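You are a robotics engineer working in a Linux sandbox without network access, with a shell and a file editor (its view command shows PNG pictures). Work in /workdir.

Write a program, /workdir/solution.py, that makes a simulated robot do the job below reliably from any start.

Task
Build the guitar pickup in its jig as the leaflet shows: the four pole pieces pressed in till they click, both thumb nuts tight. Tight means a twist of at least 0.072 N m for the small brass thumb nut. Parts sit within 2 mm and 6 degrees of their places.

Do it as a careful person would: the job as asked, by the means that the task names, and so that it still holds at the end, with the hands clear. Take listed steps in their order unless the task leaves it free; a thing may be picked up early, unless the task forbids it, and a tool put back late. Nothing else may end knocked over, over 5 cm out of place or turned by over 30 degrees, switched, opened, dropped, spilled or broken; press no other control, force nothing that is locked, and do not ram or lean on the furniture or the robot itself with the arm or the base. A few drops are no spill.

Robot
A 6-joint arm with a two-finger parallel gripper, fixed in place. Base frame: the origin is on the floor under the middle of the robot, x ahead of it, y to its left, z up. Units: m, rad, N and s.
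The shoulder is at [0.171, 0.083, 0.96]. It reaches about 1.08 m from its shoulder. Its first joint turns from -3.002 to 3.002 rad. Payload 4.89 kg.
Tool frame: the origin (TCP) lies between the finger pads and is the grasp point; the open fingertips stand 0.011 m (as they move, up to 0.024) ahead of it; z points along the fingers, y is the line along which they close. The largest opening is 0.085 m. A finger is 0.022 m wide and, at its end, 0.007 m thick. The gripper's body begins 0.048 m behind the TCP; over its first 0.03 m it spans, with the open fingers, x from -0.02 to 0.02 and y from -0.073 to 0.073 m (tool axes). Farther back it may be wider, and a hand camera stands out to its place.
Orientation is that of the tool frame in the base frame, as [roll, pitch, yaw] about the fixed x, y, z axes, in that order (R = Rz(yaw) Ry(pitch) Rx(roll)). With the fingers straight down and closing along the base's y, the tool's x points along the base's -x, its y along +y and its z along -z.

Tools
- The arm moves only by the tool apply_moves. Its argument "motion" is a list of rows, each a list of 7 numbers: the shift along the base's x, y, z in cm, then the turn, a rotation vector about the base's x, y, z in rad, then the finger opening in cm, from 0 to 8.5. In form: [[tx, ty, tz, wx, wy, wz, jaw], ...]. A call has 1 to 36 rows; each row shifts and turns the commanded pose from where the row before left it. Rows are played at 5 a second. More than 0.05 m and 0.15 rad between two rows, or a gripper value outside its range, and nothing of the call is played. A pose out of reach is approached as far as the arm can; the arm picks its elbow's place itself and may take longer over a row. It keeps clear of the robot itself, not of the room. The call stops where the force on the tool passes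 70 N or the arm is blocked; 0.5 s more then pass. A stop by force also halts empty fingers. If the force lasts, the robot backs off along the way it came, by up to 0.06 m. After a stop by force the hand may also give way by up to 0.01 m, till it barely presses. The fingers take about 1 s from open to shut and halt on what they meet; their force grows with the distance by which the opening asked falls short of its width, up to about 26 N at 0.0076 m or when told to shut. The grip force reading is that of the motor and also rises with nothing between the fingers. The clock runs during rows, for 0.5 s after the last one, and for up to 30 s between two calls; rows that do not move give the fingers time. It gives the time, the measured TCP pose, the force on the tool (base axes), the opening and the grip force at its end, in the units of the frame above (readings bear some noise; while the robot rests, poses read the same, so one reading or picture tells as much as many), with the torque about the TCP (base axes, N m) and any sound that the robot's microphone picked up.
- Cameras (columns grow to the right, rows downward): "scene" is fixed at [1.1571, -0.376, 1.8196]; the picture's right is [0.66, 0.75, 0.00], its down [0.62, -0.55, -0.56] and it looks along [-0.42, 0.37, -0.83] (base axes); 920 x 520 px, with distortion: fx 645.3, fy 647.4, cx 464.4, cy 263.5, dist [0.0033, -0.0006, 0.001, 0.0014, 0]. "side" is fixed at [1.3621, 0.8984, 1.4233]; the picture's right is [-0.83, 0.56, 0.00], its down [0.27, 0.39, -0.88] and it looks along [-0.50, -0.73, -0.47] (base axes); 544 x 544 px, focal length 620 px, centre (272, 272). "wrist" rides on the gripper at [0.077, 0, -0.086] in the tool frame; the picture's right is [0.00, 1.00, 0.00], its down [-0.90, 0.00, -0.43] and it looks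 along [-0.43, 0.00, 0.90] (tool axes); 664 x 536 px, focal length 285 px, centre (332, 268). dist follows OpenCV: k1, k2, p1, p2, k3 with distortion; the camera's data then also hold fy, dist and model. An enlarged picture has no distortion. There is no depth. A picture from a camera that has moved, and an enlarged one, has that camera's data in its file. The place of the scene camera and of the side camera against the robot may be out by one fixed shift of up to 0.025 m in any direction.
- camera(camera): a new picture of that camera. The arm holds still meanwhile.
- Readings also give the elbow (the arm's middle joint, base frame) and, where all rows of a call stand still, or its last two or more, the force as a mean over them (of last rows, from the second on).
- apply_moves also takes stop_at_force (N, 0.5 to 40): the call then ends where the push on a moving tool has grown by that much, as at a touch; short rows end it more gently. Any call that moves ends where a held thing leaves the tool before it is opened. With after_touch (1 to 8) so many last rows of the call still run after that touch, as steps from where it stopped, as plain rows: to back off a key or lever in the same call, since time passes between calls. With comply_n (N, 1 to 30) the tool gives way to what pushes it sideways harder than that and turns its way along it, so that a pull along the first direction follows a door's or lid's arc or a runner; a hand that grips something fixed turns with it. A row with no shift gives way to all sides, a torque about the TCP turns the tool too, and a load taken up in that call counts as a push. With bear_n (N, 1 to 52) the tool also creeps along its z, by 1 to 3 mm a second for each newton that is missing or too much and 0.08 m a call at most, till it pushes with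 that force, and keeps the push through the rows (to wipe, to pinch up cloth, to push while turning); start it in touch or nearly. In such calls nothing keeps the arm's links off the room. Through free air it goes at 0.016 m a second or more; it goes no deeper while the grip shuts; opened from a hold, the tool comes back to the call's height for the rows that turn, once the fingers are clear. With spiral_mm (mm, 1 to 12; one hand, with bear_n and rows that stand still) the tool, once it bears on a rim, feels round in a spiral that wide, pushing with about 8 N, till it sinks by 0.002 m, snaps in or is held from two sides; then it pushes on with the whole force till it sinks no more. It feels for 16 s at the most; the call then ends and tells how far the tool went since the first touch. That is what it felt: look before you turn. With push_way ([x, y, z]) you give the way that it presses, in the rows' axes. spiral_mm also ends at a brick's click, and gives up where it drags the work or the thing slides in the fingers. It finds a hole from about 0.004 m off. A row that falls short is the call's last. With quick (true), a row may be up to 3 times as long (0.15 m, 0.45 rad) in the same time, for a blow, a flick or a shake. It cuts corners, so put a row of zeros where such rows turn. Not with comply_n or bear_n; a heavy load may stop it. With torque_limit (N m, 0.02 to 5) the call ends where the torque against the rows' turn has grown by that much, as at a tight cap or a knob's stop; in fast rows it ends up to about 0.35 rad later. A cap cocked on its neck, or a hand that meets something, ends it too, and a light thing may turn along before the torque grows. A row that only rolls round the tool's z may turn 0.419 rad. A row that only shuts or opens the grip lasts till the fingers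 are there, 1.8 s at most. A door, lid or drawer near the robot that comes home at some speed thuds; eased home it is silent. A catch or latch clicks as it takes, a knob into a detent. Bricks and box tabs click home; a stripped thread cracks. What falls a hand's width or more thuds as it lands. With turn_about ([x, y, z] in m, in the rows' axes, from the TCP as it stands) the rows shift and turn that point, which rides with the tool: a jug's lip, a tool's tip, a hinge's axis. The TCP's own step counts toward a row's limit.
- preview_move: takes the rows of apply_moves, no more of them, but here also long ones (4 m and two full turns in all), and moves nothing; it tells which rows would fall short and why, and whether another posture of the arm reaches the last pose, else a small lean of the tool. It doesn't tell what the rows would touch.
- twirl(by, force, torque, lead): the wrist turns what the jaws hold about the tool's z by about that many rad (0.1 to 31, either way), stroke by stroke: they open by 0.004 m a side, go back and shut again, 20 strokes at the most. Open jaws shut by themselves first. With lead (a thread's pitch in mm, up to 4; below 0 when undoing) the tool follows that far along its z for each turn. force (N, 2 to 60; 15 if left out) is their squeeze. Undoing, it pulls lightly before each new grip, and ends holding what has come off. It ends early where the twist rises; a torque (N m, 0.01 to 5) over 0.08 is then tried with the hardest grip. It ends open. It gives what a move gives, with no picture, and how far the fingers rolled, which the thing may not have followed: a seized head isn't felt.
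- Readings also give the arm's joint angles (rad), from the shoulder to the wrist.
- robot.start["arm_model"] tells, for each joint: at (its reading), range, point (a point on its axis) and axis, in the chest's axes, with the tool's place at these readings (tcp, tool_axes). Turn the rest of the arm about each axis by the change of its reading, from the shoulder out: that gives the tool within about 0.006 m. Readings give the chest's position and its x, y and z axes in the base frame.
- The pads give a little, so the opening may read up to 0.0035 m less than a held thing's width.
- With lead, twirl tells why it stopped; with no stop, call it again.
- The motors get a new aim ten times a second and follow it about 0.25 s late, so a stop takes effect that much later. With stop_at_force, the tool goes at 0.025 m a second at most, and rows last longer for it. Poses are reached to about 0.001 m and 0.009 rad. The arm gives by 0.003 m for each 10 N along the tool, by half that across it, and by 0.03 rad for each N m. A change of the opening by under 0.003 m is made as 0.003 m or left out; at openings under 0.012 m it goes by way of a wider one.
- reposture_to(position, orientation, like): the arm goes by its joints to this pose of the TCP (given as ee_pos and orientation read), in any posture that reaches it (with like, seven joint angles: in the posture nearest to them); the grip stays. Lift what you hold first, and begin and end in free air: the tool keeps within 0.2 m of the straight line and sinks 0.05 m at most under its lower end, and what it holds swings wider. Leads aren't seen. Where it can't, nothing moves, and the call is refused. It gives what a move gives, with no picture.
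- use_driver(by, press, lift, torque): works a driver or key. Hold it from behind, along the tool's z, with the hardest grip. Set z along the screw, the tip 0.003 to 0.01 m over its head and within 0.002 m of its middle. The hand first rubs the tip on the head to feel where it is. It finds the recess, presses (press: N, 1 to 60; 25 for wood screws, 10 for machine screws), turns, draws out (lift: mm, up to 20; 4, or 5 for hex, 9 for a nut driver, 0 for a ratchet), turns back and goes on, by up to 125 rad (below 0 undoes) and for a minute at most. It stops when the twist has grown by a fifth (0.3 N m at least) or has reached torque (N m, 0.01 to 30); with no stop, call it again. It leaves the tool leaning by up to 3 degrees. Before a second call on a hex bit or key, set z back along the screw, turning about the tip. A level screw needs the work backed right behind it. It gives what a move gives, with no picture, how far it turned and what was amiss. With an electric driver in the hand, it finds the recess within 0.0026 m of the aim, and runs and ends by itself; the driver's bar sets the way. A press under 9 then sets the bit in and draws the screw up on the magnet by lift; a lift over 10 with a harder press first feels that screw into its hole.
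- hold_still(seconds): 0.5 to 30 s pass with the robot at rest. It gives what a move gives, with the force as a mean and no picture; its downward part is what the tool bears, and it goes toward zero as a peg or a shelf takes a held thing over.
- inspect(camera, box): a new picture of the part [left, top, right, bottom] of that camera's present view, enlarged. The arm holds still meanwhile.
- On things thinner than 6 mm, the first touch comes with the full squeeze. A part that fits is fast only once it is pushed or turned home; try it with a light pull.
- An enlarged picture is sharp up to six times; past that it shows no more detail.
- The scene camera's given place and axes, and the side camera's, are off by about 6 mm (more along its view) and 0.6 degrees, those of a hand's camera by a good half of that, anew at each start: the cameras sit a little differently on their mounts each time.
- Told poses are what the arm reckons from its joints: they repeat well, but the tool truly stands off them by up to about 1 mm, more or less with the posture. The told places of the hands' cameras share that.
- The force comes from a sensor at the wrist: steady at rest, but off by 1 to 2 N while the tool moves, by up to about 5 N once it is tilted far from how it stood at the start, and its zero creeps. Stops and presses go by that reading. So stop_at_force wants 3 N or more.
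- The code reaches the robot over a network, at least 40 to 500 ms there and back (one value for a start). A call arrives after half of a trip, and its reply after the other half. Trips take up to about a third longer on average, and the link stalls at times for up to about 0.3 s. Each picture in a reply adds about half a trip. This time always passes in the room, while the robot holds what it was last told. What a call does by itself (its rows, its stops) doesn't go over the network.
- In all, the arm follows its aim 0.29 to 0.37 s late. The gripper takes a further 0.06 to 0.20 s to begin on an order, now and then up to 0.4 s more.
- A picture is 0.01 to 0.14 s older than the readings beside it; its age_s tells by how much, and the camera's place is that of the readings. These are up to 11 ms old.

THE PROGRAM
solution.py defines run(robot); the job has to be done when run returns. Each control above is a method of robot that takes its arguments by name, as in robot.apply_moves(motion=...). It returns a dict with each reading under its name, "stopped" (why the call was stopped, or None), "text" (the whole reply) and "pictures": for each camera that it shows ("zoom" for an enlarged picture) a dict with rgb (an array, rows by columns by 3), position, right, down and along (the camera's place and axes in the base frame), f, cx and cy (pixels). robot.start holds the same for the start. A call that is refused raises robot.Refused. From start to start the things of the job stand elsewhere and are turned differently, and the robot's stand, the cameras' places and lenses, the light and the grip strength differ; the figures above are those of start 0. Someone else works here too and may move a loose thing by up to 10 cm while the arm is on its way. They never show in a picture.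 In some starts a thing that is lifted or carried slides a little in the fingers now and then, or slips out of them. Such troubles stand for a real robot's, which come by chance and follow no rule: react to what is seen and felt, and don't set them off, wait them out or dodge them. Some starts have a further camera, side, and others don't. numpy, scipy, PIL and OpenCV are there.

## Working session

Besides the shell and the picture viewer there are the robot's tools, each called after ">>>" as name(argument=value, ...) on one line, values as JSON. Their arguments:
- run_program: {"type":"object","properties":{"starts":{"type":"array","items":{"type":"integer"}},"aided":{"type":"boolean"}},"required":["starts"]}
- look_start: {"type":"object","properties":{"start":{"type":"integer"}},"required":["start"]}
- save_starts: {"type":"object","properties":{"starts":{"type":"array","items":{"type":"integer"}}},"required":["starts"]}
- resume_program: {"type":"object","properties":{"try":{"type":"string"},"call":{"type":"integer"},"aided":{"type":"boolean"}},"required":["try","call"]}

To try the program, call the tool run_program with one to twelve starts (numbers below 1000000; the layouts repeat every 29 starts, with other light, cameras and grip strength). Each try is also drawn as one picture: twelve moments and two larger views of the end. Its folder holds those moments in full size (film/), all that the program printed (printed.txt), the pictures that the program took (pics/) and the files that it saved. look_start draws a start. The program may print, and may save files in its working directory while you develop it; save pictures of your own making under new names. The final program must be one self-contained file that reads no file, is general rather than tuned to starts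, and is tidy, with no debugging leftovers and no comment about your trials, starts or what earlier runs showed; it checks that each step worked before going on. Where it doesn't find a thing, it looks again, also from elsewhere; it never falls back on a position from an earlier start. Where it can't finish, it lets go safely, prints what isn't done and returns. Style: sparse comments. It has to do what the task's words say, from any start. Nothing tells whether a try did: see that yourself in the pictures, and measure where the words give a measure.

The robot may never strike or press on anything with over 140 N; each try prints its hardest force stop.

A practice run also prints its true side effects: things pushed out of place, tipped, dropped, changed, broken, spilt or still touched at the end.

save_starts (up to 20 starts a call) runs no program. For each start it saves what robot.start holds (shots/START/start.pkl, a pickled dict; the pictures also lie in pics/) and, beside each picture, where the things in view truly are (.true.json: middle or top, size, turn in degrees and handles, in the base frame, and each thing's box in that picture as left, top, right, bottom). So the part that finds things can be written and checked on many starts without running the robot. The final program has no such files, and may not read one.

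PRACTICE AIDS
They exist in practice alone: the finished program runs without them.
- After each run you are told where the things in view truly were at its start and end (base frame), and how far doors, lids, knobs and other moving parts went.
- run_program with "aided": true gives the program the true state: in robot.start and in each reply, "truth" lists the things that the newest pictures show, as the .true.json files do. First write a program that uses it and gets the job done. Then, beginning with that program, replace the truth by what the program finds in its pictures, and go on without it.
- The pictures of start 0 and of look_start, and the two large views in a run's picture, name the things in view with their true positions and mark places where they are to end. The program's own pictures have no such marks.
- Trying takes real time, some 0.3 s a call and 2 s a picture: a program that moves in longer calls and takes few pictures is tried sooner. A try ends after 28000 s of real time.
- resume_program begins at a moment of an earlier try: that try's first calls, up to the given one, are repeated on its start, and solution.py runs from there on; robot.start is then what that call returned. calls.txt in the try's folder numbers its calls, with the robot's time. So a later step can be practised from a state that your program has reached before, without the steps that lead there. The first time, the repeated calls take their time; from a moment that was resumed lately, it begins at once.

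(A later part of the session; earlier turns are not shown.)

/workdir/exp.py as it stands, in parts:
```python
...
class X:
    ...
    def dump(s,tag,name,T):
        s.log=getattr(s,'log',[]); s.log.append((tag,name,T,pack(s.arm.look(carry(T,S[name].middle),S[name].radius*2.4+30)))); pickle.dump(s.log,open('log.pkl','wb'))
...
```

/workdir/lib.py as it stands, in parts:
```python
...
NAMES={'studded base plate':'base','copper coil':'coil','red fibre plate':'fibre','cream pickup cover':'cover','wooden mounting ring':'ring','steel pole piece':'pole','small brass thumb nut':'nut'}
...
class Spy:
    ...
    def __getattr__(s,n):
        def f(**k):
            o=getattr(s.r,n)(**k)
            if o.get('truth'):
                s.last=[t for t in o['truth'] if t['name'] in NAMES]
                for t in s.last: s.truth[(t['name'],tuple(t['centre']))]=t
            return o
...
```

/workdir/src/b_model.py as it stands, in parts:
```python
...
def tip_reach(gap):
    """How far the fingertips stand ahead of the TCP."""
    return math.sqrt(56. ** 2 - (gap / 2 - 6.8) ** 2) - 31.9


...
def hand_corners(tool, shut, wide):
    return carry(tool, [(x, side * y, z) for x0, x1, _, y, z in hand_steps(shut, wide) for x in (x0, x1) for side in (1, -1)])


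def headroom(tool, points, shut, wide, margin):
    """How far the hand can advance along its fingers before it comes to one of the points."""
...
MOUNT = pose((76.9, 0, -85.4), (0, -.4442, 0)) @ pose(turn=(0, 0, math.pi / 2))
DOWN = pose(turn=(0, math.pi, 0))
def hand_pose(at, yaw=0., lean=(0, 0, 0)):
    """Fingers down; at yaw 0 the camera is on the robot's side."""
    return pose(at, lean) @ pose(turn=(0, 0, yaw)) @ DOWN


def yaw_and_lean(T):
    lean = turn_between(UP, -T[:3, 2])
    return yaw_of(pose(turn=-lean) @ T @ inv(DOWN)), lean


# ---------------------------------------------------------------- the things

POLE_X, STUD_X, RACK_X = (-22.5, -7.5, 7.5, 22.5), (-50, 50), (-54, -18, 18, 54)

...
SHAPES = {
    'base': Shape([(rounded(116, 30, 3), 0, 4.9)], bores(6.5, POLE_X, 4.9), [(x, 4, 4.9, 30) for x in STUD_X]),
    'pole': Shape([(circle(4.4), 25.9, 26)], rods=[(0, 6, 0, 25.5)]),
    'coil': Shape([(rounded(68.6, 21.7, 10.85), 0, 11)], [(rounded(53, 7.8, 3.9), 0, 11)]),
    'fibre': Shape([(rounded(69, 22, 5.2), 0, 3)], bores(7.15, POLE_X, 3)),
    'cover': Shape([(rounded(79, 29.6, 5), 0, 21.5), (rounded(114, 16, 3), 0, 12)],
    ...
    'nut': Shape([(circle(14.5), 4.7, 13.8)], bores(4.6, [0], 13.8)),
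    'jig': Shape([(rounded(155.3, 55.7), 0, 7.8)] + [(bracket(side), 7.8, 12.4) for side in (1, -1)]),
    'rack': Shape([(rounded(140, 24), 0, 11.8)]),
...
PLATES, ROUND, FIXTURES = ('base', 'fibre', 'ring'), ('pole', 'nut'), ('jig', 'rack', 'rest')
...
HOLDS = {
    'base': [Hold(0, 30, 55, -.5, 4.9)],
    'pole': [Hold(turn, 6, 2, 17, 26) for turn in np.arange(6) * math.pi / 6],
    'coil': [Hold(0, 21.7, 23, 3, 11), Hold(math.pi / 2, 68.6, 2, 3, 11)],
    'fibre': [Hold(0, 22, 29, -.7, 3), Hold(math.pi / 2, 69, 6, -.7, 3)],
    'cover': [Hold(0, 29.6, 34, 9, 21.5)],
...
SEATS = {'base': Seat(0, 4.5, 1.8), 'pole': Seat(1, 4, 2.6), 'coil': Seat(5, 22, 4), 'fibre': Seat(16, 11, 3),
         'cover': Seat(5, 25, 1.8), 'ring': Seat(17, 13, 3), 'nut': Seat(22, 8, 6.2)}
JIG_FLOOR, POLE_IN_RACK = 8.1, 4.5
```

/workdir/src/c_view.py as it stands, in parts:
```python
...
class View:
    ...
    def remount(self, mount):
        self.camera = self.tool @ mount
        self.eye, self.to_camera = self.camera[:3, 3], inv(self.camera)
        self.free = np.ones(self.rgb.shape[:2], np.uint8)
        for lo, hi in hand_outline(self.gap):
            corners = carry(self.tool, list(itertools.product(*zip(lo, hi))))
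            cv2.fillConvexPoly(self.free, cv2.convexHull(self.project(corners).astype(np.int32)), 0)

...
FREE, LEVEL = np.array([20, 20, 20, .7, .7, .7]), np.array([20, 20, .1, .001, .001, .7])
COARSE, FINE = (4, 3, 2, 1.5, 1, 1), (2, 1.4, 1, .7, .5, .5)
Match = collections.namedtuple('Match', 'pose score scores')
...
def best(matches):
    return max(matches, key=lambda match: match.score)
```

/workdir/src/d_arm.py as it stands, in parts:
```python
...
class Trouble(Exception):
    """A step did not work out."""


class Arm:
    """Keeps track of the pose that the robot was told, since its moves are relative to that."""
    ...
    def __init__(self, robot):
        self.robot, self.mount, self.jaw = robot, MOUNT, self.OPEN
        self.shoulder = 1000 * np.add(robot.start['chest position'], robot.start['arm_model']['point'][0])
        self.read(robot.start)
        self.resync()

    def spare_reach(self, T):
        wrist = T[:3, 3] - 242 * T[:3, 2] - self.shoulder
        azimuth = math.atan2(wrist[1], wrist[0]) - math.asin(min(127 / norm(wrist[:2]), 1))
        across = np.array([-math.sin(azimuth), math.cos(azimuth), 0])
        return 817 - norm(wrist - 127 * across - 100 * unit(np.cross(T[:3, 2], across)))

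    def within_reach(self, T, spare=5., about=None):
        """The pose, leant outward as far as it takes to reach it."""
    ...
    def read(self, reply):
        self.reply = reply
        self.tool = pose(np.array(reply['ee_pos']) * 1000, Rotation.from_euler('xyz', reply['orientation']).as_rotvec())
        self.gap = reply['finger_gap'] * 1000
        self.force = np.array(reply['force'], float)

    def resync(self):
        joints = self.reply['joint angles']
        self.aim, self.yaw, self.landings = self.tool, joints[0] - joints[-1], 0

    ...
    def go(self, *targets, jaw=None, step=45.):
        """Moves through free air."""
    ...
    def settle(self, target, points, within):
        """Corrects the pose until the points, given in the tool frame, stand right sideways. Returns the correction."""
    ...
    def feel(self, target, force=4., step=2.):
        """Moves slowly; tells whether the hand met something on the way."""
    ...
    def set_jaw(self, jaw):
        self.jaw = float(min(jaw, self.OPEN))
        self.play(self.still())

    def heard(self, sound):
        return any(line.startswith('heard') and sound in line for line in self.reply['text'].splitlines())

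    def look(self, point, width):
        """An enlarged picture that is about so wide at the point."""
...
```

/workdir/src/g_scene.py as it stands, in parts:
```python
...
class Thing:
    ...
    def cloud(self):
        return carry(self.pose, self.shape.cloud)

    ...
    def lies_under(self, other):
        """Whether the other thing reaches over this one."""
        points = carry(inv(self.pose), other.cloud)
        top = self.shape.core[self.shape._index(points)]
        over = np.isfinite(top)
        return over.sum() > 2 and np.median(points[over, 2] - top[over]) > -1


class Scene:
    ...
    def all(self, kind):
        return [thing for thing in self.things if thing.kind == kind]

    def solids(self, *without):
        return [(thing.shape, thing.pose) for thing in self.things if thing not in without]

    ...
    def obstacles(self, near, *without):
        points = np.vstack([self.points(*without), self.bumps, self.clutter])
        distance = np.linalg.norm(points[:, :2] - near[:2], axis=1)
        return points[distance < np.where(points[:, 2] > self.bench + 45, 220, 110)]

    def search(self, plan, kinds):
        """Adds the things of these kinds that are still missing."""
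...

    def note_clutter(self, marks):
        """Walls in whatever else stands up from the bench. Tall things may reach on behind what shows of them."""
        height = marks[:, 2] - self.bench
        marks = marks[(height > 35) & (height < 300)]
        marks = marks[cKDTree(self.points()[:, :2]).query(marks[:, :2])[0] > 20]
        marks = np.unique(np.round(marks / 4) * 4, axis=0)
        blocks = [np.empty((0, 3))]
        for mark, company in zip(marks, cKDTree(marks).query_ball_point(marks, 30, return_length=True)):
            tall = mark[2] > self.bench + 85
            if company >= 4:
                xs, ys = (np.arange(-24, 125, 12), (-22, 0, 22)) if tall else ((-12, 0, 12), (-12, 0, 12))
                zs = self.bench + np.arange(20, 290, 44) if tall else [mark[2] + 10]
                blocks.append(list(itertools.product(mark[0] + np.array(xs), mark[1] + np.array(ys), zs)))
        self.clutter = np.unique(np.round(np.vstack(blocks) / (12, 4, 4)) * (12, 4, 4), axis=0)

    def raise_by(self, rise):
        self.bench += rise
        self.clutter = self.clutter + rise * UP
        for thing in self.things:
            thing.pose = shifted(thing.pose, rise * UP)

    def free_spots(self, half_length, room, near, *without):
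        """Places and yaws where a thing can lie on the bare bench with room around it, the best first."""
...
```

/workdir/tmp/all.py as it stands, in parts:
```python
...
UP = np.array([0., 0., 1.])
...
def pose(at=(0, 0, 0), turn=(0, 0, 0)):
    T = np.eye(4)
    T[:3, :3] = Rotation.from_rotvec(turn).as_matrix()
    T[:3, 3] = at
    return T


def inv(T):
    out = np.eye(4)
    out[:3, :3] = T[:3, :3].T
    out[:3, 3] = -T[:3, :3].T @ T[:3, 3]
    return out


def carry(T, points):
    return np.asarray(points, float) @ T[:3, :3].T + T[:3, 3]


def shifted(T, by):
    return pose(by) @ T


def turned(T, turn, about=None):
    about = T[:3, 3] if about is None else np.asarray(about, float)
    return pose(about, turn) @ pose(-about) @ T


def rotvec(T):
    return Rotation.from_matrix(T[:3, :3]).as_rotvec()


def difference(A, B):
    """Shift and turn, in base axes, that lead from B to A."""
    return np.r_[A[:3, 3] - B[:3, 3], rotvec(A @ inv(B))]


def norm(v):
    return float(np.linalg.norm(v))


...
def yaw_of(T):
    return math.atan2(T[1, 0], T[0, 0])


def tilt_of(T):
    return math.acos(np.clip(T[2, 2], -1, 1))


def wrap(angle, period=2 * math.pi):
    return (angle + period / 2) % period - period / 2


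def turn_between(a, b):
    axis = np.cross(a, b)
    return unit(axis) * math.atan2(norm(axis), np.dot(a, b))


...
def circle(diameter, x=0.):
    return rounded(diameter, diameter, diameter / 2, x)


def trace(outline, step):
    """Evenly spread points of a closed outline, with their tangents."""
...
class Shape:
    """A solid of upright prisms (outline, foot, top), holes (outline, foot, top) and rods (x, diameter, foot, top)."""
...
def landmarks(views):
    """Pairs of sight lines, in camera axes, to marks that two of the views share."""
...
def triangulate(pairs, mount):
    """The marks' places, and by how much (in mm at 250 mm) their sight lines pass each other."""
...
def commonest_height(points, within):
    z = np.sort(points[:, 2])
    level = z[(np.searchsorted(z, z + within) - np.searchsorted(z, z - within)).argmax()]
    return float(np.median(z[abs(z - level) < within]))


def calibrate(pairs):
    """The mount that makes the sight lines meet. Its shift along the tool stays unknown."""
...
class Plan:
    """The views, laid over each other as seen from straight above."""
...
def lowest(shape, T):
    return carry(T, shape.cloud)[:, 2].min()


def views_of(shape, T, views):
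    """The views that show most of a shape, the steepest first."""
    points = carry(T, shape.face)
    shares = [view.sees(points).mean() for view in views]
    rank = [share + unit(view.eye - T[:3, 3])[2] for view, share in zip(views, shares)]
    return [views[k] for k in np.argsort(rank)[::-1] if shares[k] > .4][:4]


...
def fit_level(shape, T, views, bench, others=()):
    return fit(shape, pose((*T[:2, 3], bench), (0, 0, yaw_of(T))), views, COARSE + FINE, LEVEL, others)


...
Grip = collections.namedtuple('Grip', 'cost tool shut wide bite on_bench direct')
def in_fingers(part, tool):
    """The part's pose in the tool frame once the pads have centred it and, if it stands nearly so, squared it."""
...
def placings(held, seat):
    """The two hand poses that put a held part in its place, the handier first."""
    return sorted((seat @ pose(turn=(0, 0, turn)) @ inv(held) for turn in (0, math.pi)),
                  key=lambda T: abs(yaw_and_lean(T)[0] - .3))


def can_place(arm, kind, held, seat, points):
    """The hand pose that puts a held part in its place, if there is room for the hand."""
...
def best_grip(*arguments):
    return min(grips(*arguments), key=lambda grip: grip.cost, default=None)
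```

View /workdir/tmp/a.png

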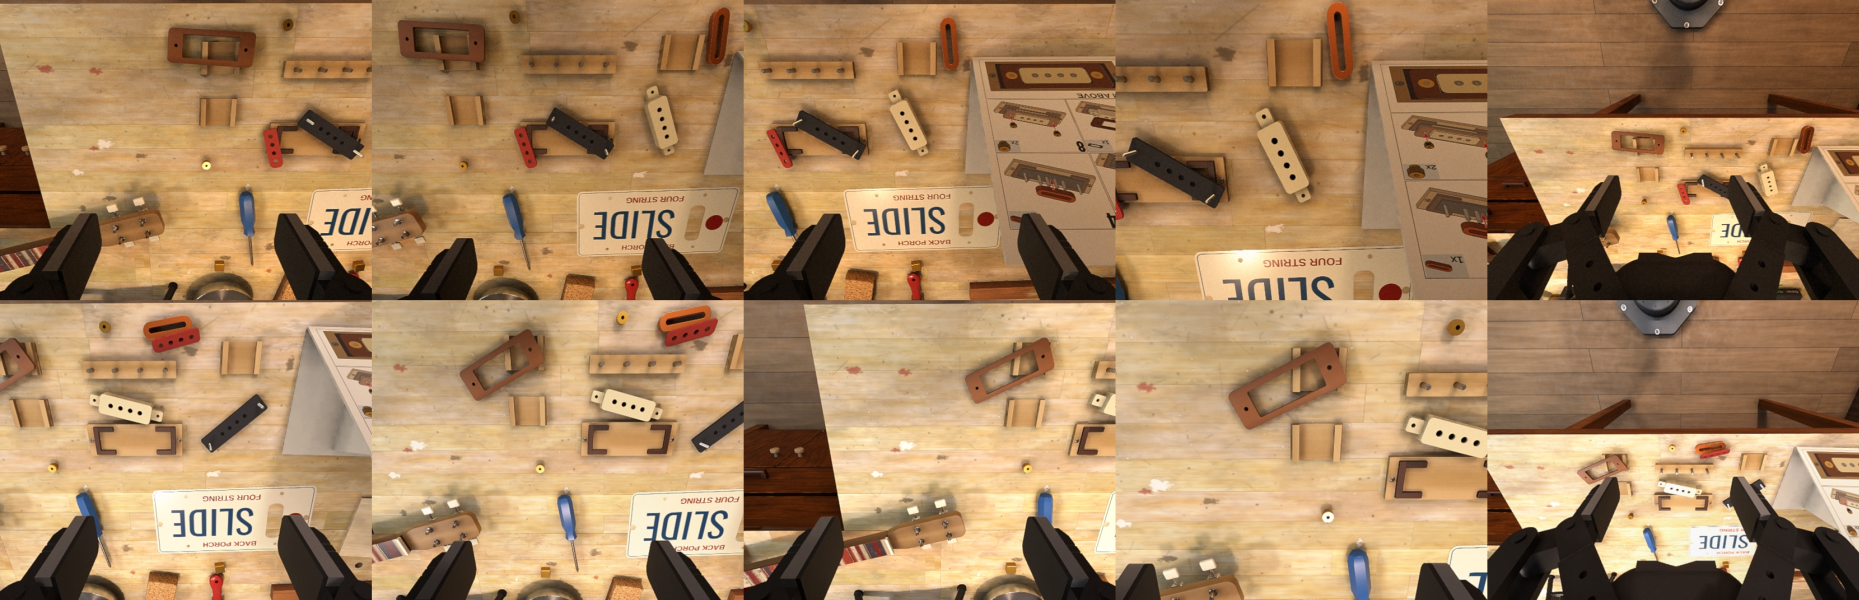

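```bash
cd /workdir && python - <<'E'
s=open('src/g_scene.py').read()
a=s.index("    def note_clutter"); b=s.index("    def raise_by")
s=s[:a]+'''    def note_clutter(self, marks, cell=6.):
        """Roofs over whatever else stands up from the bench, a little wider than its marks show it."""
        marks = marks[(abs(marks[:, 2] - self.bench - 160) < 130) & (abs(marks[:, :2]) < 1400).all(1)]
        marks = marks[cKDTree(self.points()[:, :2]).query(marks[:, :2])[0] > 20]
        marks = np.unique(np.round(marks / cell), axis=0) * cell
        marks = marks[cKDTree(marks).query_ball_point(marks, 25, return_length=True) >= 4]
        if len(marks):
            corner = marks[:, :2].min(0) - 15 * cell
            cells = np.round((marks[:, :2] - corner) / cell).astype(int)
            roof = np.zeros(cells.max(0) + 16)
            np.maximum.at(roof, tuple(cells.T), marks[:, 2])
            roof = ndimage.grey_closing(roof, 13)
            distance, nearest = ndimage.distance_transform_edt(roof == 0, cell, return_indices=True)
            covered = distance <= 20
            self.clutter = np.c_[np.argwhere(covered) * cell + corner, roof[tuple(nearest)][covered] + 8]

'''+s[b:]
s=s.replace("""        return points[distance < np.where(points[:, 2] > self.bench + 45, 220, 110)]""","""        return points[distance < np.where(points[:, 2] > self.bench + 45, 180, 110)]""")
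open('src/g_scene.py','w').write(s)

s=open('src/d_arm.py').read()
s=s.replace("""        self.robot, self.mount, self.jaw = robot, MOUNT, self.OPEN
""","""        self.robot, self.mount, self.jaw, self.sounds = robot, MOUNT, self.OPEN, []
""")
s=s.replace("""        self.force = np.array(reply['force'], float)
""","""        self.force = np.array(reply['force'], float)
        self.sounds += [line for line in reply.get('text', '').splitlines() if line.startswith('heard')]
""")
s=s.replace("""        return any(line.startswith('heard') and sound in line for line in self.reply['text'].splitlines())
""","""        return any(sound in line for line in self.sounds)

    def twirl(self, by, torque, lead):
        \"\"\"Turns what stands between the jaws; tells whether it came up against the torque.\"\"\"
        self.read(self.robot.twirl(by=by, force=15, torque=torque, lead=lead))
        self.resync()
        self.jaw = self.gap
        return 'torque asked' in (self.reply['stopped'] or '')
""")
open('src/d_arm.py','w').write(s)

s=open('src/b_model.py').read()
s=s.replace("""    'jig': Shape(""","""    'stud': Shape([(circle(4), 7.9, 8)], rods=[(0, 4, 0, 7.9)]),
    'jig': Shape(""")
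open('src/b_model.py','w').write(s)
E
cat > src/i_look.py <<'E'


# ---------------------------------------------------------------- getting about and looking

class Looker:
    SURVEY = 1195.

    def __init__(self, robot):
        self.arm, self.scene = Arm(robot), Scene()
        self.part = self.held = self.jig = self.rack = None
        self.stack, self.searches = [], 0

    def overhang(self, T):
        """How far the hand and what it holds reach below the TCP."""
        z = hand_corners(T, min(self.arm.gap, self.arm.jaw), Arm.OPEN)[:, 2].min()
        return T[2, 3] - min(z, lowest(self.part.shape, T @ self.held) if self.part else z)

    def brushes(self, T, margin):
        return headroom(T, self.scene.clutter, self.arm.gap, self.arm.gap, margin) < margin

    def travel(self, target, jaw=None):
        """Goes up, across and down; past clutter it turns over the jig first."""
        arm, scene, start = self.arm, self.scene, self.arm.aim
        points = scene.points(self.part)
        near = cKDTree(np.linspace(start[:2, 3], target[:2, 3], 12)).query(points[:, :2])[0] < 110
        level = max(scene.bench + 46, points[near, 2].max(initial=0) + 10)

        def raised(T, at=None):
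            at = T[:3, 3] if at is None else at
            return arm.within_reach(shifted(T, np.r_[at[:2], max(at[2], level + self.overhang(T))] - T[:3, 3]))

        first, last = raised(start), raised(target)
        way = [last]
        if self.jig and any(self.brushes(between(first, last, share), 15) for share in np.linspace(.1, .9, 9)):
            hub = np.r_[self.jig.pose[:2, 3] - (55, 20), 0]
            way = [raised(T, hub + UP * T[2, 3]) for T in (first, last)] + way
        if norm(first[:3, 3] - start[:3, 3]) > 1:
            arm.go(first, step=20)
        for stop in way:
            arm.go(stop, jaw=jaw, step=30 if self.part else 45)
        if norm(last[:3, 3] - target[:3, 3]) > 1:
            arm.go(target, step=15)

    def close_views(self, point, width, yaw, rise=80.):
        """Two pictures from close by, with the camera along the yaw where there is room."""
        options = []
        for turn, back in itertools.product(wrap(yaw, math.pi / 6) + np.arange(-4, 5) * math.pi / 6, (0, 30, 60)):
            poses = [self.arm.within_reach(hand_pose(point + rise * UP, turn) @ pose((back, side, 0))) for side in (26, -26)]
            cost = (abs(wrap(turn - yaw, math.pi)) + .1 * abs(turn - .3) + back / 100 + 9 * (abs(turn) > 2.3)
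                    + sum(3 * norm(yaw_and_lean(T)[1]) + 2 * self.brushes(T, 35) + 9 * self.brushes(T, 20) for T in poses))
            options.append((cost, poses))
        poses = sorted(min(options, key=lambda option: option[0])[1], key=lambda T: norm(T[:3, 3] - self.arm.aim[:3, 3]))
        self.travel(poses[0], Arm.OPEN)
        if self.arm.gap < Arm.OPEN - 1:
            self.arm.set_jaw(Arm.OPEN)
        first = self.arm.look(point, width)
        self.arm.go(poses[1])
        return [first, self.arm.look(point, width)]

    def high_views(self, stations, width):
        """Pictures from high above; a station is where the hand stands and what it looks at."""
        views = []
        for (x, y), point in stations:
            target = self.arm.within_reach(hand_pose((x, y, self.SURVEY)))
            if self.arm.aim[2, 3] < self.SURVEY - 50:
                self.travel(self.arm.within_reach(shifted(self.arm.aim, UP * (self.SURVEY - self.arm.aim[2, 3]))))
            self.arm.go(target, jaw=Arm.OPEN)
            views.append(self.arm.look(point, width))
        return views

    def tiles(self, shift=(0, 0)):
        x, y, _ = self.jig.pose[:3, 3] + (*shift, 0)
        return self.high_views([((min(x - back, 760), y + side), (x - 35, y + side * .9, self.scene.bench))
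                                for back, side in ((110, 190), (190, 60), (100, -70), (180, -200))], 440)

    def plan_of(self, views):
        middle = self.jig.pose[:2, 3]
        return Plan(views, self.scene.bench, middle + (-250, -370), middle + (190, 330))

    def gauge(self, views):
        """Sets the camera's mount and the bench's height from the marks that the views share; returns these."""
        pairs = landmarks(views)
        self.arm.mount = calibrate(pairs)
        for view in views:
            view.remount(self.arm.mount)
        marks, misses = triangulate(pairs, self.arm.mount)
        marks = marks[abs(misses) < .4]
        self.scene.bench = commonest_height(marks, 1.5)
        return marks

    def find_jig(self):
        scene, views = self.scene, []
        self.arm.go(hand_pose((*self.arm.tool[:2, 3], self.SURVEY)))
        for ahead, width in ((0, 640), (-70, 520), (50, 520)):
            views += self.high_views([((x + ahead, y), (790 + ahead, y, self.SURVEY - 335)) for x, y in
                                      zip(itertools.cycle((690, 730)), np.linspace(-240, 400, 6) + ahead)], width)
            self.gauge(views)
            scene.search(Plan(views[-6:], scene.bench, (580, -330), (1060, 370)), ['jig'])
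            if scene.things:
                self.jig = scene.things.pop()
                return views
        raise Trouble('the jig was not found')

    def survey(self):
        arm, scene = self.arm, self.scene
        views = self.find_jig()
        tiles, close = self.tiles(), []
        middle = self.jig.pose[:3, 3] - (55, 0, 0)
        arm.go(hand_pose((min(middle[0], 740), middle[1], self.SURVEY - 35)))
        for yaw, height in ((0, 150), (-1.5, 130), (1.5, 130)):
            arm.go(arm.within_reach(hand_pose(middle + (20, 0, height), yaw)))
            close.append(arm.look(middle - 10 * np.array([math.cos(yaw), math.sin(yaw), 0]), 330))
        marks = self.gauge(views + tiles + close)
        self.jig.pose = fit_level(self.jig.shape, self.jig.pose, tiles + close, scene.bench).pose
        scene.things, scene.plan = [self.jig], self.plan_of(tiles)
        scene.search(scene.plan, Scene.COUNTS)
        scene.note_clutter(marks)
        while not scene.all('rack'):
            self.search_again('rack')
        self.touch_bench()
        self.rack, = scene.all('rack')
        self.rack.pose = fit_level(self.rack.shape, self.rack.pose, self.remounted(close), scene.bench).pose
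        scene.things += [Thing('pole', self.rack.pose @ pose((x, 0, POLE_IN_RACK))) for x in RACK_X]

    def remounted(self, views):
        for view in views:
            view.remount(self.arm.mount)
        return views

    def touch_bench(self):
        """Pictures can't tell how far along the fingers the camera sits; a touch of the bench does."""
        arm, scene = self.arm, self.scene
        for spot in scene.free_spots(0, 24, self.jig.pose[:3, 3] - (55, 0, 0))[::60]:
            tips = hand_pose(spot[:3, 3] + tip_reach(0) * UP, .8)
            self.travel(arm.within_reach(shifted(tips, 45 * UP)), 0)
            arm.set_jaw(0)
            arm.go(shifted(tips, 16 * UP))
            met = arm.feel(shifted(tips, -12 * UP), step=3)
            rise = arm.tool[2, 3] - tips[2, 3]
            if met and rise < 9:
                scene.raise_by(rise)
                arm.mount = shifted(arm.mount, -rise * UP)
                return
        raise Trouble('the bench was not felt')

    def search_again(self, kind, near=None):
        """Looks once more, each time from other places, and takes stock of all loose things anew."""
        scene = self.scene
        self.searches += 1
        if self.searches > 24:
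            raise GiveUp(f'the {NAMES[kind]} was not found')
        shift = ((0, 0), (-40, 60), (50, -60), (-50, -110), (40, 110))[self.searches % 5]
        scene.plan = self.plan_of(self.tiles(shift))
        for thing in [thing for thing in scene.things if thing.loose and thing.kind != 'pole']:
            if views_of(thing.shape, thing.pose, scene.plan.views) and not identify(
                    thing.kind, thing.pose, scene.plan.views, scene.bench, scene.solids(thing)):
                scene.things.remove(thing)
        scene.search(scene.plan, Scene.COUNTS)

    def locate(self, part):
        """Measures a loose part from close by, and forgets it if it isn't there."""
        scene = self.scene
        yaw = math.pi / 2 if part.kind == 'pole' else .3 if part.kind == 'nut' else yaw_of(part.pose)
        views = self.close_views(part.middle, 2.2 * part.shape.radius + 45, yaw, 62 if part.kind == 'pole' else 80)
        if part.kind == 'pole':
            match = fit(part.shape, part.pose, views, FINE, UPRIGHT, scene.solids(part))
            match = match if match.score > .3 else None
        else:
            match = identify(part.kind, part.pose, views, scene.bench, scene.solids(part))
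        if match is None:
            scene.things.remove(part)
            raise Trouble(f'the {NAMES[part.kind]} is no longer where it was')
        part.pose = match.pose
E
cat > src/j_hand.py <<'E'


# ---------------------------------------------------------------- taking and putting down

class Handler(Looker):
    def pick(self, part, grip):
        arm, scene = self.arm, self.scene
        tips = [(x, 0, tip_reach(grip.shut)) for x in (-11, 11)]
        back = pose((0, 0, -grip.bite - 7))
        self.travel(arm.within_reach(grip.tool @ pose((0, 0, -38))), grip.wide)
        if abs(arm.gap - grip.wide) > 1:
            arm.set_jaw(grip.wide)
        arm.go(grip.tool @ back, step=10)
        view = arm.look(part.middle, 2.2 * part.shape.radius + 30)
        match = fit(part.shape, part.pose, [view], FINE, UPRIGHT if part.kind in ROUND else STEADY, scene.solids(part))
        if match.score < .25 or norm(match.pose[:3, 3] - part.pose[:3, 3]) > 2.5:
            raise Trouble(f'the {NAMES[part.kind]} has moved')
        target, part.pose = match.pose @ inv(part.pose) @ grip.tool, match.pose
        if part.kind in ROUND:
            target = shifted(grip.tool, target[:3, 3] - grip.tool[:3, 3])
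        trim = arm.settle(target @ back, tips, .3 if part.kind == 'pole' else .6)
        if arm.feel(trim @ target @ pose((0, 0, 1.5 * grip.on_bench))):
            short = (inv(arm.tool) @ target)[2, 3]
            if short > grip.bite - 1.2:
                pads = itertools.product((-8, 0, 8), (-grip.wide / 2 - 3, grip.wide / 2 + 3), [tip_reach(grip.wide)])
                scene.bumps = np.vstack([scene.bumps, carry(arm.tool, list(pads))])
                raise Trouble(f'a finger met something beside the {NAMES[part.kind]}')
            arm.go(arm.aim @ pose((0, 0, -.5)))
        arm.set_jaw(0)
        if abs(arm.gap - grip.shut) > 4:
            arm.set_jaw(grip.wide)
            raise Trouble(f'the fingers missed the {NAMES[part.kind]}')
        self.part, self.held = part, in_fingers(part, arm.tool)
        scene.bumps = scene.bumps[np.linalg.norm(scene.bumps - part.middle, axis=1) > part.shape.radius + 15]
        arm.go(arm.within_reach(shifted(arm.aim, 12 * UP)), step=4)
        arm.go(arm.within_reach(shifted(arm.aim, 25 * UP)), step=10)
        self.check_held()

    def holds_part(self):
        return self.part is not None and self.arm.gap > HOLDS[self.part.kind][0].width - 4

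    def check_held(self):
        """Measures how the part sits in the fingers."""
        arm, part = self.arm, self.part
        if not self.holds_part():
            raise Trouble(f'the {NAMES[part.kind]} slipped out')
        view = arm.look(carry(arm.tool @ self.held, part.shape.middle), 2.4 * part.shape.radius + 25)
        leeway = np.array((3, .3, .1, .002, .002, .002) if part.kind in ROUND else (3, .5, 1.5, .05, .2, .05))
        match = fit(part.shape, view.tool @ self.held, [view], FINE + (.4, .4), leeway, axes=view.tool[:3, :3])
        if match.score < .55 and part.kind not in ROUND:
            starts = [view.tool @ turned(shifted(self.held, (x, 0, 0)), (0, pitch, 0))
                      for x, pitch in itertools.product((0, 4, -4, 8, -8), (0, .15, -.15, .3, -.3))]
            match = best([match] + [fit(part.shape, T, [view], COARSE + FINE, leeway * 2, axes=view.tool[:3, :3]) for T in starts])
        self.held, part.pose = inv(view.tool) @ match.pose, match.pose
        return match.score

    def let_go(self):
        arm, part = self.arm, self.part
        part.pose, self.part = arm.tool @ self.held, None
        arm.set_jaw(arm.gap + 6)
        arm.go(arm.within_reach(arm.aim @ pose((0, 0, -16))), step=6)

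    def set_down(self):
        """Lays the held part on a free piece of the bench."""
        arm, scene, part = self.arm, self.scene, self.part
        width = HOLDS[part.kind][0].width
        spots = scene.free_spots(max(part.shape.hi[0] - width / 2, 0), width / 2 + 16, part.middle, part)
        for spot in spots:
            tool = placings(self.held, spot)[0]
            sunk = max(scene.bench + .5 - hand_corners(tool, arm.gap, arm.gap + 6)[:, 2].min(), 0)
            above = shifted(tool, UP * (sunk + 20))
            if (abs(yaw_and_lean(tool)[0]) > 2.3 or arm.spare_reach(above) < 8 or self.brushes(tool, 30)
                    or norm(spot[:2, 3] - part.middle[:2]) < 20):
                continue
            self.travel(above)
            arm.feel(shifted(tool, -2 * UP), step=3)
            part.pose = arm.tool @ self.held
            if part.pose[2, 3] < scene.bench + sunk + 2.5:
                self.let_go()
                part.pose = pose((*part.pose[:2, 3], scene.bench), (0, 0, yaw_of(part.pose)))
                return
            scene.bumps = np.vstack([scene.bumps, part.cloud[::10]])
            return self.set_down()
        raise GiveUp(f'there is no room to put the {NAMES[part.kind]} down')

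    def take(self, part, seat=None, depth=0):
        """Picks a part up, after putting aside what lies on it or leaves the fingers no room."""
        scene = self.scene
        self.locate(part)
        others = [thing for thing in scene.things if thing.loose and thing is not part and thing.kind != 'pole'
                  and norm(thing.middle - part.middle) < thing.shape.radius + part.shape.radius + 15]
        in_way = [thing for thing in others if part.lies_under(thing) and not thing.lies_under(part)]
        grip = None if in_way else best_grip(self.arm, scene, part, seat)
        if not in_way and (grip is None or grip.cost > 7):
            freed = [(best_grip(self.arm, scene, part, seat, [thing]), thing) for thing in others if not thing.lies_under(part)]
            in_way = [thing for other, thing in freed if other and (grip is None or other.cost < grip.cost - 2)]
        if in_way and depth < 3:
            self.take(in_way[0], None, depth + 1)
            self.set_down()
            return self.take(part, seat, depth + 1)
        if grip is None:
            scene.bumps = scene.bumps[:0]
            raise Trouble(f'there is no room to grip the {NAMES[part.kind]}')
        self.pick(part, grip)
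E
cat > src/k_job.py <<'E'


# ---------------------------------------------------------------- the job

STEPS = ([('base', 0)] + [('pole', x) for x in POLE_X] + [(kind, 0) for kind in ('coil', 'fibre', 'cover', 'ring')]
         + [('nut', x) for x in STUD_X])
NUDGES = ((0, 0), (0, 0), (.6, 0), (-.6, 0), (0, .6), (0, -.6), (1.2, 0), (-1.2, 0), (0, 1.2), (0, -1.2))
TIGHT, PITCH = .12, .7


class Job(Handler):
    def seat_of(self, kind, x):
        foot = self.stack[0].pose if self.stack else self.jig.pose @ pose((0, 0, JIG_FLOOR))
        return foot @ pose((x, 0, SEATS[kind].height))

    def stack_views(self, x=0., width=170):
        point = carry(self.jig.pose, (x, 0, 20))
        return self.close_views(point, width, yaw_of(self.jig.pose), 46)

    def next_part(self, kind):
        """The nearest loose part of a kind."""
        while True:
            parts = [thing for thing in self.scene.all(kind) if thing.loose]
            if parts:
                return min(parts, key=lambda part: norm(part.middle - self.arm.tool[:3, 3]))
            self.search_again(kind)

    def clear_seat(self, part, seat):
        """Puts aside the loose things that lie where the part or the fingers have to go."""
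        for thing in [thing for thing in self.scene.things if thing.loose and thing is not part and thing.kind != 'pole']:
            if (abs(carry(inv(seat), thing.cloud)[:, :2]) < part.shape.hi[:2] + (3, 8)).all(1).any():
                self.take(thing)
                self.set_down()

    def lower_onto(self, seat):
        """Lowers the held part into its place, feeling about where it stands on the rim. Returns the hand's goal."""
        arm, part = self.arm, self.part
        guide = SEATS[part.kind]
        self.travel(shifted(placings(self.held, seat)[0], UP * (guide.rim + 8)))
        for nudge in NUDGES:
            self.check_held()
            if part.kind in ROUND:
                hand = hand_pose((0, 0, 0), math.pi / 2)
                goal = shifted(hand, seat[:3, 3] - carry(hand, self.held[:3, 3]))
            else:
                goal = can_place(arm, part.kind, self.held, seat, self.scene.obstacles(seat[:3, 3], part))
            if goal is None:
                raise Trouble(f'the {NAMES[part.kind]} sits badly in the fingers')
            goal = shifted(goal, seat[:3, :2] @ nudge)
            hover = shifted(goal, UP * (guide.rim + 2.5))
            arm.go(hover, step=6)
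            trim = arm.settle(hover, carry(self.held, [(x, 0, 0) for x in (part.shape.lo[0], part.shape.hi[0])]), .25)
            arm.feel(trim @ shifted(goal, -1.5 * UP), 4 if part.kind in ROUND else 5)
            if arm.tool[2, 3] - goal[2, 3] < guide.slack:
                return trim @ goal
            arm.go(shifted(arm.aim, UP * (hover[2, 3] + 3 - arm.aim[2, 3])), step=6)
        raise Trouble(f'the {NAMES[part.kind]} did not go in')

    def confirm(self, part, seat, x=0.):
        """Looks whether a part sits in its place, and where the base plate now lies."""
        scene = self.scene
        views = self.stack_views(x, 100 if part.kind == 'nut' else 170)
        start = shifted(part.pose, seat[:3, 3] - part.pose[:3, 3])
        match = best(fit(part.shape, T, views, COARSE + FINE, FREE / 4, scene.solids(part)) for T in (seat, part.pose, start))
        part.pose = match.pose
        miss = difference(match.pose, seat)
        tilt = 0 if part.kind in ROUND else tilt_of(match.pose)
        if match.score < .3 or norm(miss[:2]) > 2 or abs(miss[2]) > 1.5 or tilt > .06:
            raise Trouble(f'the {NAMES[part.kind]} is not in its place')
        part.pose, part.loose = shifted(seat, (*miss[:2], 0)), False
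        self.stack.append(part)
        self.follow_base(views)

    def follow_base(self, views):
        """The base plate has some play in the jig; it is measured by itself or by what hides it."""
        base = self.stack[0]
        top = ([part for part in self.stack if part.kind in ('cover', 'ring')] or [base])[-1]
        if self.stack[-1].kind != 'nut':
            match = fit(top.shape, top.pose, views, FINE, LEVEL / 4, self.scene.solids(top))
            top.pose = match.pose
            base.pose = pose((*top.pose[:2, 3], base.pose[2, 3]), (0, 0, yaw_of(top.pose)))

    def press_pole(self, goal):
        arm = self.arm
        for force in (15, 30):
            if not arm.heard('snap'):
                arm.feel(shifted(goal, -force * .7 * UP), force, 1.5)
        self.let_go()
        return arm.heard('snap')

    def fit_pole(self, part, seat):
        arm = self.arm
        arm.sounds = []
        clicked = self.press_pole(self.lower_onto(seat))
        top = hand_pose(carry(seat, (0, 0, part.shape.hi[2] + tip_reach(0))), math.pi / 2)
        if not clicked:
            self.travel(shifted(top, 8 * UP), 0)
            arm.set_jaw(0)
            arm.feel(shifted(top, -25 * UP), 40, 1.5)
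            arm.go(shifted(top, 12 * UP), step=6)
            if not arm.heard('snap'):
                raise Trouble('the pole piece did not click')
        part.pose, part.loose = seat, False
        self.stack.append(part)
        self.follow_base(self.stack_views())

    def stud_seat(self, x):
        seat = self.seat_of('nut', x)
        match = fit(SHAPES['stud'], seat, self.stack_views(x, 70), FINE[1:], UPRIGHT / 3)
        return match.pose if match.score > .3 and norm(match.pose[:3, 3] - seat[:3, 3]) < 1.5 else seat

    def screw_down(self, part, seat):
        """Turns a nut until it is tight, centring the hand on the stud now and then."""
        arm = self.arm
        foot = HOLDS['nut'][0].foot + tip_reach(part.shape.hi[0] * 2)
        height = (arm.tool @ self.held)[2, 3] - seat[2, 3]
        part.pose, self.part = seat, None
        arm.set_jaw(arm.gap + 7)
        for _ in range(8):
            target = hand_pose(carry(seat, (0, 0, foot + np.clip(height - 1.5, 0, 3))), 1.2)
            arm.go(target)
            arm.settle(target, [(0, 0, 20)], .3)
            if arm.twirl(12, TIGHT, PITCH):
                break
            height -= 12 * PITCH / 2 / math.pi
        else:
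            raise Trouble('the thumb nut did not come tight')
        arm.go(shifted(arm.aim, 20 * UP), step=6)

    def install(self, kind, x):
        scene = self.scene
        part = self.next_part(kind)
        self.clear_seat(part, self.seat_of(kind, x))
        if kind == 'base':
            self.jig.pose = fit(self.jig.shape, self.jig.pose, self.stack_views(0, 200), FINE, LEVEL / 4, scene.solids(self.jig)).pose
        seat = self.stud_seat(x) if kind == 'nut' else self.seat_of(kind, x)
        for _ in range(3):
            self.take(part, seat)
            if kind in ROUND or can_place(self.arm, kind, self.held, seat, scene.obstacles(seat[:3, 3], part)) is not None:
                break
            self.set_down()
        else:
            raise Trouble(f'no grip serves to fit the {NAMES[kind]}')
        if kind == 'pole':
            return self.fit_pole(part, seat)
        self.lower_onto(seat)
        if kind == 'nut':
            self.screw_down(part, seat)
        else:
            self.let_go()
        self.confirm(part, seat, x)

    def recover(self):
        """Gets the hand empty and clear."""
        arm = self.arm
        if self.holds_part():
            arm.go(arm.within_reach(shifted(arm.aim, 20 * UP)), step=6)
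            self.set_down()
        elif self.part:
            self.scene.things.remove(self.part)
            self.part = None
        arm.go(arm.within_reach(arm.aim @ pose((0, 0, -20))), step=6)

    def persist(self, kind, x):
        for attempt in range(8):
            try:
                if attempt:
                    self.recover()
                return self.install(kind, x)
            except Trouble as trouble:
                print('Trying again:', trouble)
        raise GiveUp(f'the {NAMES[kind]} could not be fitted')

    def withdraw(self):
        try:
            self.recover()
        except (Trouble, GiveUp):
            self.part = None
            self.arm.set_jaw(self.arm.gap + 8)
        if self.jig:
            self.travel(hand_pose((*self.jig.pose[:2, 3] - (130, 60), self.scene.bench + 200)), Arm.OPEN)


def run(robot):
    job = Job(robot)
    try:
        job.survey()
        for kind, x in STEPS:
            job.persist(kind, x)
        print('The pickup is built.')
    except (Trouble, GiveUp, robot.Refused) as reason:
        print(f'Stopped: {reason}. Not fitted:', ', '.join(NAMES[kind] for kind, _ in STEPS[len(job.stack):]))
    try:
        job.withdraw()
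    except (Trouble, robot.Refused) as reason:
        print('The arm could not withdraw:', reason)
E
python - <<'E'
import os; os.chdir('/workdir')
s=open('src/b_model.py').read()
s=s.replace('''def yaw_and_lean(T):
    lean = turn_between(UP, -T[:3, 2])
    return yaw_of(pose(turn=-lean) @ T @ inv(DOWN)), lean
''','''def yaw_and_lean(T):
    lean = turn_between(UP, -T[:3, 2])
    return yaw_of(pose(turn=-lean) @ T @ inv(DOWN)), lean


def between(A, B, share):
    return hand_pose(*(a + (b - a) * share for a, b in zip((A[:3, 3], *yaw_and_lean(A)), (B[:3, 3], *yaw_and_lean(B)))))
''')
s=s.replace('''POLE_X, STUD_X''','''NAMES = {'base': 'base plate', 'pole': 'pole piece', 'coil': 'coil', 'fibre': 'fibre plate', 'cover': 'cover',
         'ring': 'mounting ring', 'nut': 'thumb nut', 'rack': 'rack of pole pieces'}
POLE_X, STUD_X''',1)
open('src/b_model.py','w').write(s)
s=open('src/c_view.py').read()
s=s.replace('''COARSE, FINE =''','''STEADY, UPRIGHT = np.array([3, 3, .1, .004, .004, .05]), np.array([3, 3, .1, .002, .002, .002])
COARSE, FINE =''')
open('src/c_view.py','w').write(s)
s=open('src/d_arm.py').read()
s=s.replace('''    """A step did not work out."""
''','''    """A step did not work out, and may be tried again."""


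class GiveUp(Exception):
    """The job can't be finished."""
''')
open('src/d_arm.py','w').write(s)
s=open('lib.py').read().replace("NAMES={","KINDS={").replace("in NAMES","in KINDS"); open('lib.py','w').write(s)
E
cat > hooks.py <<'E'


# ==== development hooks
import pickle, time, traceback
np.set_printoptions(precision=2, suppress=True, linewidth=200)
_L = dict(views=[], events=[], job=None, depth=0, f=None, calls=0)
def _say(*a):
    j = _L['job']; t = j.arm.reply['t'] if j else 0
    _L['f'].write('%6.1f v%-3d %s%s\n' % (t, len(_L['views']), ' ' * _L['depth'], ' '.join(str(x) for x in a))); _L['f'].flush()
def _p(T):
    return '(%.1f %.1f %.1f y%.2f t%.2f)' % (*T[:3, 3], yaw_of(T), tilt_of(T))
def _fmt(x):
    if isinstance(x, Thing): return x.kind + _p(x.pose)
    if isinstance(x, Grip): return 'Grip(c%.1f %s yaw%.2f lean%.2f shut%.1f wide%.1f bite%.1f bench%d direct%d)' % (x.cost, x.tool[:3, 3], yaw_and_lean(x.tool)[0], norm(yaw_and_lean(x.tool)[1]), x.shut, x.wide, x.bite, x.on_bench, x.direct)
    if isinstance(x, np.ndarray) and x.shape == (4, 4): return _p(x)
    if isinstance(x, float): return '%.2f' % x
    if isinstance(x, (list, np.ndarray)): return '[%d]' % len(x)
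    return str(x)
def _trace(cls, name, after=None):
    f = getattr(cls, name)
    def g(self, *a, **k):
        if not after: _say('>', name, *map(_fmt, a))
        _L['depth'] += 1
        try: r = f(self, *a, **k)
        finally: _L['depth'] -= 1
        if after: _say(name, after(self, r, *a))
        return r
    setattr(cls, name, g)
_look = Arm.look
def _look2(self, point, width):
    v = _look(self, point, width); v.n = len(_L['views'])
    _L['views'].append(dict(rgb=cv2.imencode('.jpg', v.rgb, [cv2.IMWRITE_JPEG_QUALITY, 97, cv2.IMWRITE_JPEG_SAMPLING_FACTOR, cv2.IMWRITE_JPEG_SAMPLING_FACTOR_444])[1], f=v.f, cx=v.centre[0] + .5, cy=v.centre[1] + .5, tool=v.tool, gap=v.gap, mount=self.mount,
                            things=[(t.kind, t.pose, t.loose) for t in _L['job'].scene.things], bench=_L['job'].scene.bench, held=_L['job'].part and (_L['job'].part.kind, _L['job'].held)))
    return v
Arm.look = _look2
_read = Arm.read
def _read2(self, reply):
    _read(self, reply); _L['calls'] += 1
    x = [l for l in reply.get('text', '').splitlines() if l.startswith('heard') or 'out of reach' in l]
    s = reply.get('stopped')
    if x or s and 'push' not in s and 'touch' not in s: _say('!!', x, s, 'gap %.1f' % self.gap, self.tool[:3, 3])
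Arm.read = _read2
_fit = fit
def fit(shape, T, views, *a, **k):
    m = _fit(shape, T, views, *a, **k)
    import sys
    who = sys._getframe(1).f_code.co_name
    if who == '<genexpr>': who = sys._getframe(3).f_code.co_name
    if who in ('pick', 'check_held', 'confirm', 'follow_base', 'stud_seat', 'install', 'locate'):
        kind = [n for n, s in SHAPES.items() if s is shape][0]
        _L['events'].append((who, kind, [v.n for v in views], T, m.pose, m.score))
        _say('  fit', who, kind, _p(m.pose), 'd', difference(m.pose, T) * (1, 1, 1, 100, 100, 100), 's', m.scores)
    return m
_identify = identify
def identify(kind, guess, views, *a):
    m = _identify(kind, guess, views, *a)
    _L['events'].append(('identify', kind, [v.n for v in views], guess, m and m.pose, m and m.score))
    if m or len(views) == 2: _say('  identify', kind, m and _p(m.pose), m and m.scores)
    return m
for _n in ('survey', 'search_again', 'take', 'pick', 'set_down', 'install', 'lower_onto', 'let_go', 'confirm', 'recover', 'screw_down', 'withdraw'):
    _trace(Job, _n)
_trace(Job, 'touch_bench', lambda s, r: (round(s.scene.bench, 2), difference(s.arm.mount, MOUNT) * (1, 1, 1, 1e3, 1e3, 1e3), len(s.scene.clutter)))
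_trace(Job, 'check_held', lambda s, r: (s.held[:3, 3], rotvec(inv(DOWN) @ s.held), round(s.arm.gap, 1)))
_trace(Arm, 'feel', lambda s, r, T, *a: (r, 'short %.2f' % (s.tool[2, 3] - T[2, 3]), 'side', s.tool[:2, 3] - T[:2, 3], 'F', s.force, a))
_trace(Arm, 'settle', lambda s, r, T, P, w: np.abs(carry(T, P) - carry(s.tool, P)).max(0))
_trace(Arm, 'twirl', lambda s, r, *a: (r, s.tool[:3, 3], [l for l in s.reply['text'].splitlines() if l.split(':')[0] in ('fingers rolled', 'strokes', 'moment')]))
_init = Job.__init__
def _init2(self, robot):
    _init(self, robot); _L['job'] = self
Job.__init__ = _init2
_print = print
def print(*a):
    _say('####', *a); _print(round(_L['job'].arm.reply['t']), *a)
_run = run
def run(robot):
    _L.update(views=[], events=[], job=None, depth=0, f=open('trace.txt', 'w'))
    t0 = time.process_time()
    try: _run(robot)
    except Exception:
        print(traceback.format_exc()[-900:])
    j = _L['job']
    _print('cpu', round(time.process_time() - t0), 'views', len(_L['views']), 'calls', _L['calls'])
    pickle.dump(dict(views=_L['views'], events=_L['events'], clutter=j.scene.clutter, things=[(t.kind, t.pose, t.loose) for t in j.scene.things]), open('log.pkl', 'wb'))
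E
cat > build.py <<'E'
import glob,sys
s=''.join(open(f).read() for f in sorted(glob.glob('/workdir/src/*.py')))
for f in sys.argv[1:]: s+=open('/workdir/'+f).read()
compile(s,'solution.py','exec'); open('/workdir/solution.py','w').write(s)
E
python build.py hooks.py && python -c "import solution" && python -m pyflakes solution.py 2>&1 | head
```

```text
python3.13: No module named pyflakes
```

>>> run_program(starts=[87])

```text
start 87: the program ran to its end; ended at 720 s after 508 calls; force stops 0; side effects: none; picture: runs/015_start87/film.png
truly, at the start (base frame, m): studded base plate middle [0.814, 0.177, 0.875], turned 89.0 degrees; copper coil middle [0.723, 0.175, 0.865], turned -7.0 degrees; red fibre plate middle [0.851, -0.103, 0.868], turned 58.0 degrees; cream pickup cover middle [0.906, 0.199, 0.871], turned 46.0 degrees; wooden mounting ring middle [0.721, -0.118, 0.871], turned -90.0 degrees; steel pole piece middle [0.75, 0.119, 0.877], turned -90.0 degrees; steel pole piece middle [0.75, 0.083, 0.877], turned -90.0 degrees; steel pole piece middle [0.75, 0.047, 0.877], turned -90.0 degrees; steel pole piece middle [0.75, 0.011, 0.877], turned -90.0 degrees; small brass thumb nut middle [0.835, -0.213, 0.867], turned -14.0 degrees; small brass thumb nut middle [0.801, -0.248, 0.867], turned 121.0 degrees
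truly, at the end (base frame, m): studded base plate middle [0.919, -0.049, 0.868], turned 69.0 degrees; copper coil middle [0.723, 0.175, 0.865], turned -7.0 degrees; red fibre plate middle [0.855, -0.105, 0.861], turned 97.0 degrees; cream pickup cover middle [0.906, 0.199, 0.871], turned 46.0 degrees; wooden mounting ring middle [0.721, -0.118, 0.871], turned -90.0 degrees; steel pole piece middle [0.75, 0.119, 0.877], turned -90.0 degrees; steel pole piece middle [0.75, 0.083, 0.877], turned -90.0 degrees; steel pole piece middle [0.75, 0.047, 0.877], turned -90.0 degrees; steel pole piece middle [0.75, 0.011, 0.877], turned -90.0 degrees; small brass thumb nut middle [0.835, -0.213, 0.867], turned -14.0 degrees; small brass thumb nut middle [0.801, -0.248, 0.867], turned 121.0 degrees; outer bass tuning key middle [0.964, -0.234, 0.896], turned to 0.0 degrees (shut 0.0, open 360.0); cross-head screwdriver middle [1.05, -0.027, 0.872], turned 10.0 degrees; outer bass string post middle [0.991, -0.226, 0.923], turned to 0.0 degrees (shut 0.0, open 360.0); outer treble string post middle [1.016, -0.219, 0.923], turned to -0.0 degrees (shut 0.0, open 360.0); inner bass tuning key middle [0.977, -0.282, 0.896], turned to 0.0 degrees (shut 0.0, open 360.0)
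truly, parts that move: outer bass tuning key turns from 0 (shut) to 360 (open) degrees: 0 at the start, 0 to 0 on the way, 0 at the end; outer bass string post turns from 0 (shut) to 360 (open) degrees: 0 at the start, 0 to 0 on the way, 0 at the end; inner bass tuning key turns from 0 (shut) to 360 (open) degrees: 0 at the start, 0 to 0 on the way, 0 at the end; inner bass string post turns from 0 (shut) to 360 (open) degrees: 0 at the start, 0 to 0 on the way, 0 at the end; outer treble string post turns from 0 (shut) to 360 (open) degrees: -0 at the start, -0 to -0 on the way, -0 at the end; outer treble tuning key turns from 0 (shut) to 360 (open) degrees: -0 at the start, -0 to -0 on the way, -0 at the end
211 Trying again: the base plate did not go in
360 Trying again: the base plate did not go in
404 Trying again: the arm did not get through
713 Stopped: the base plate was not found. Not fitted: base plate, pole piece, pole piece, pole piece, pole piece, coil, fibre plate, cover, mounting ring, thumb nut, thumb nut
cpu 67 views 147 calls 362
```

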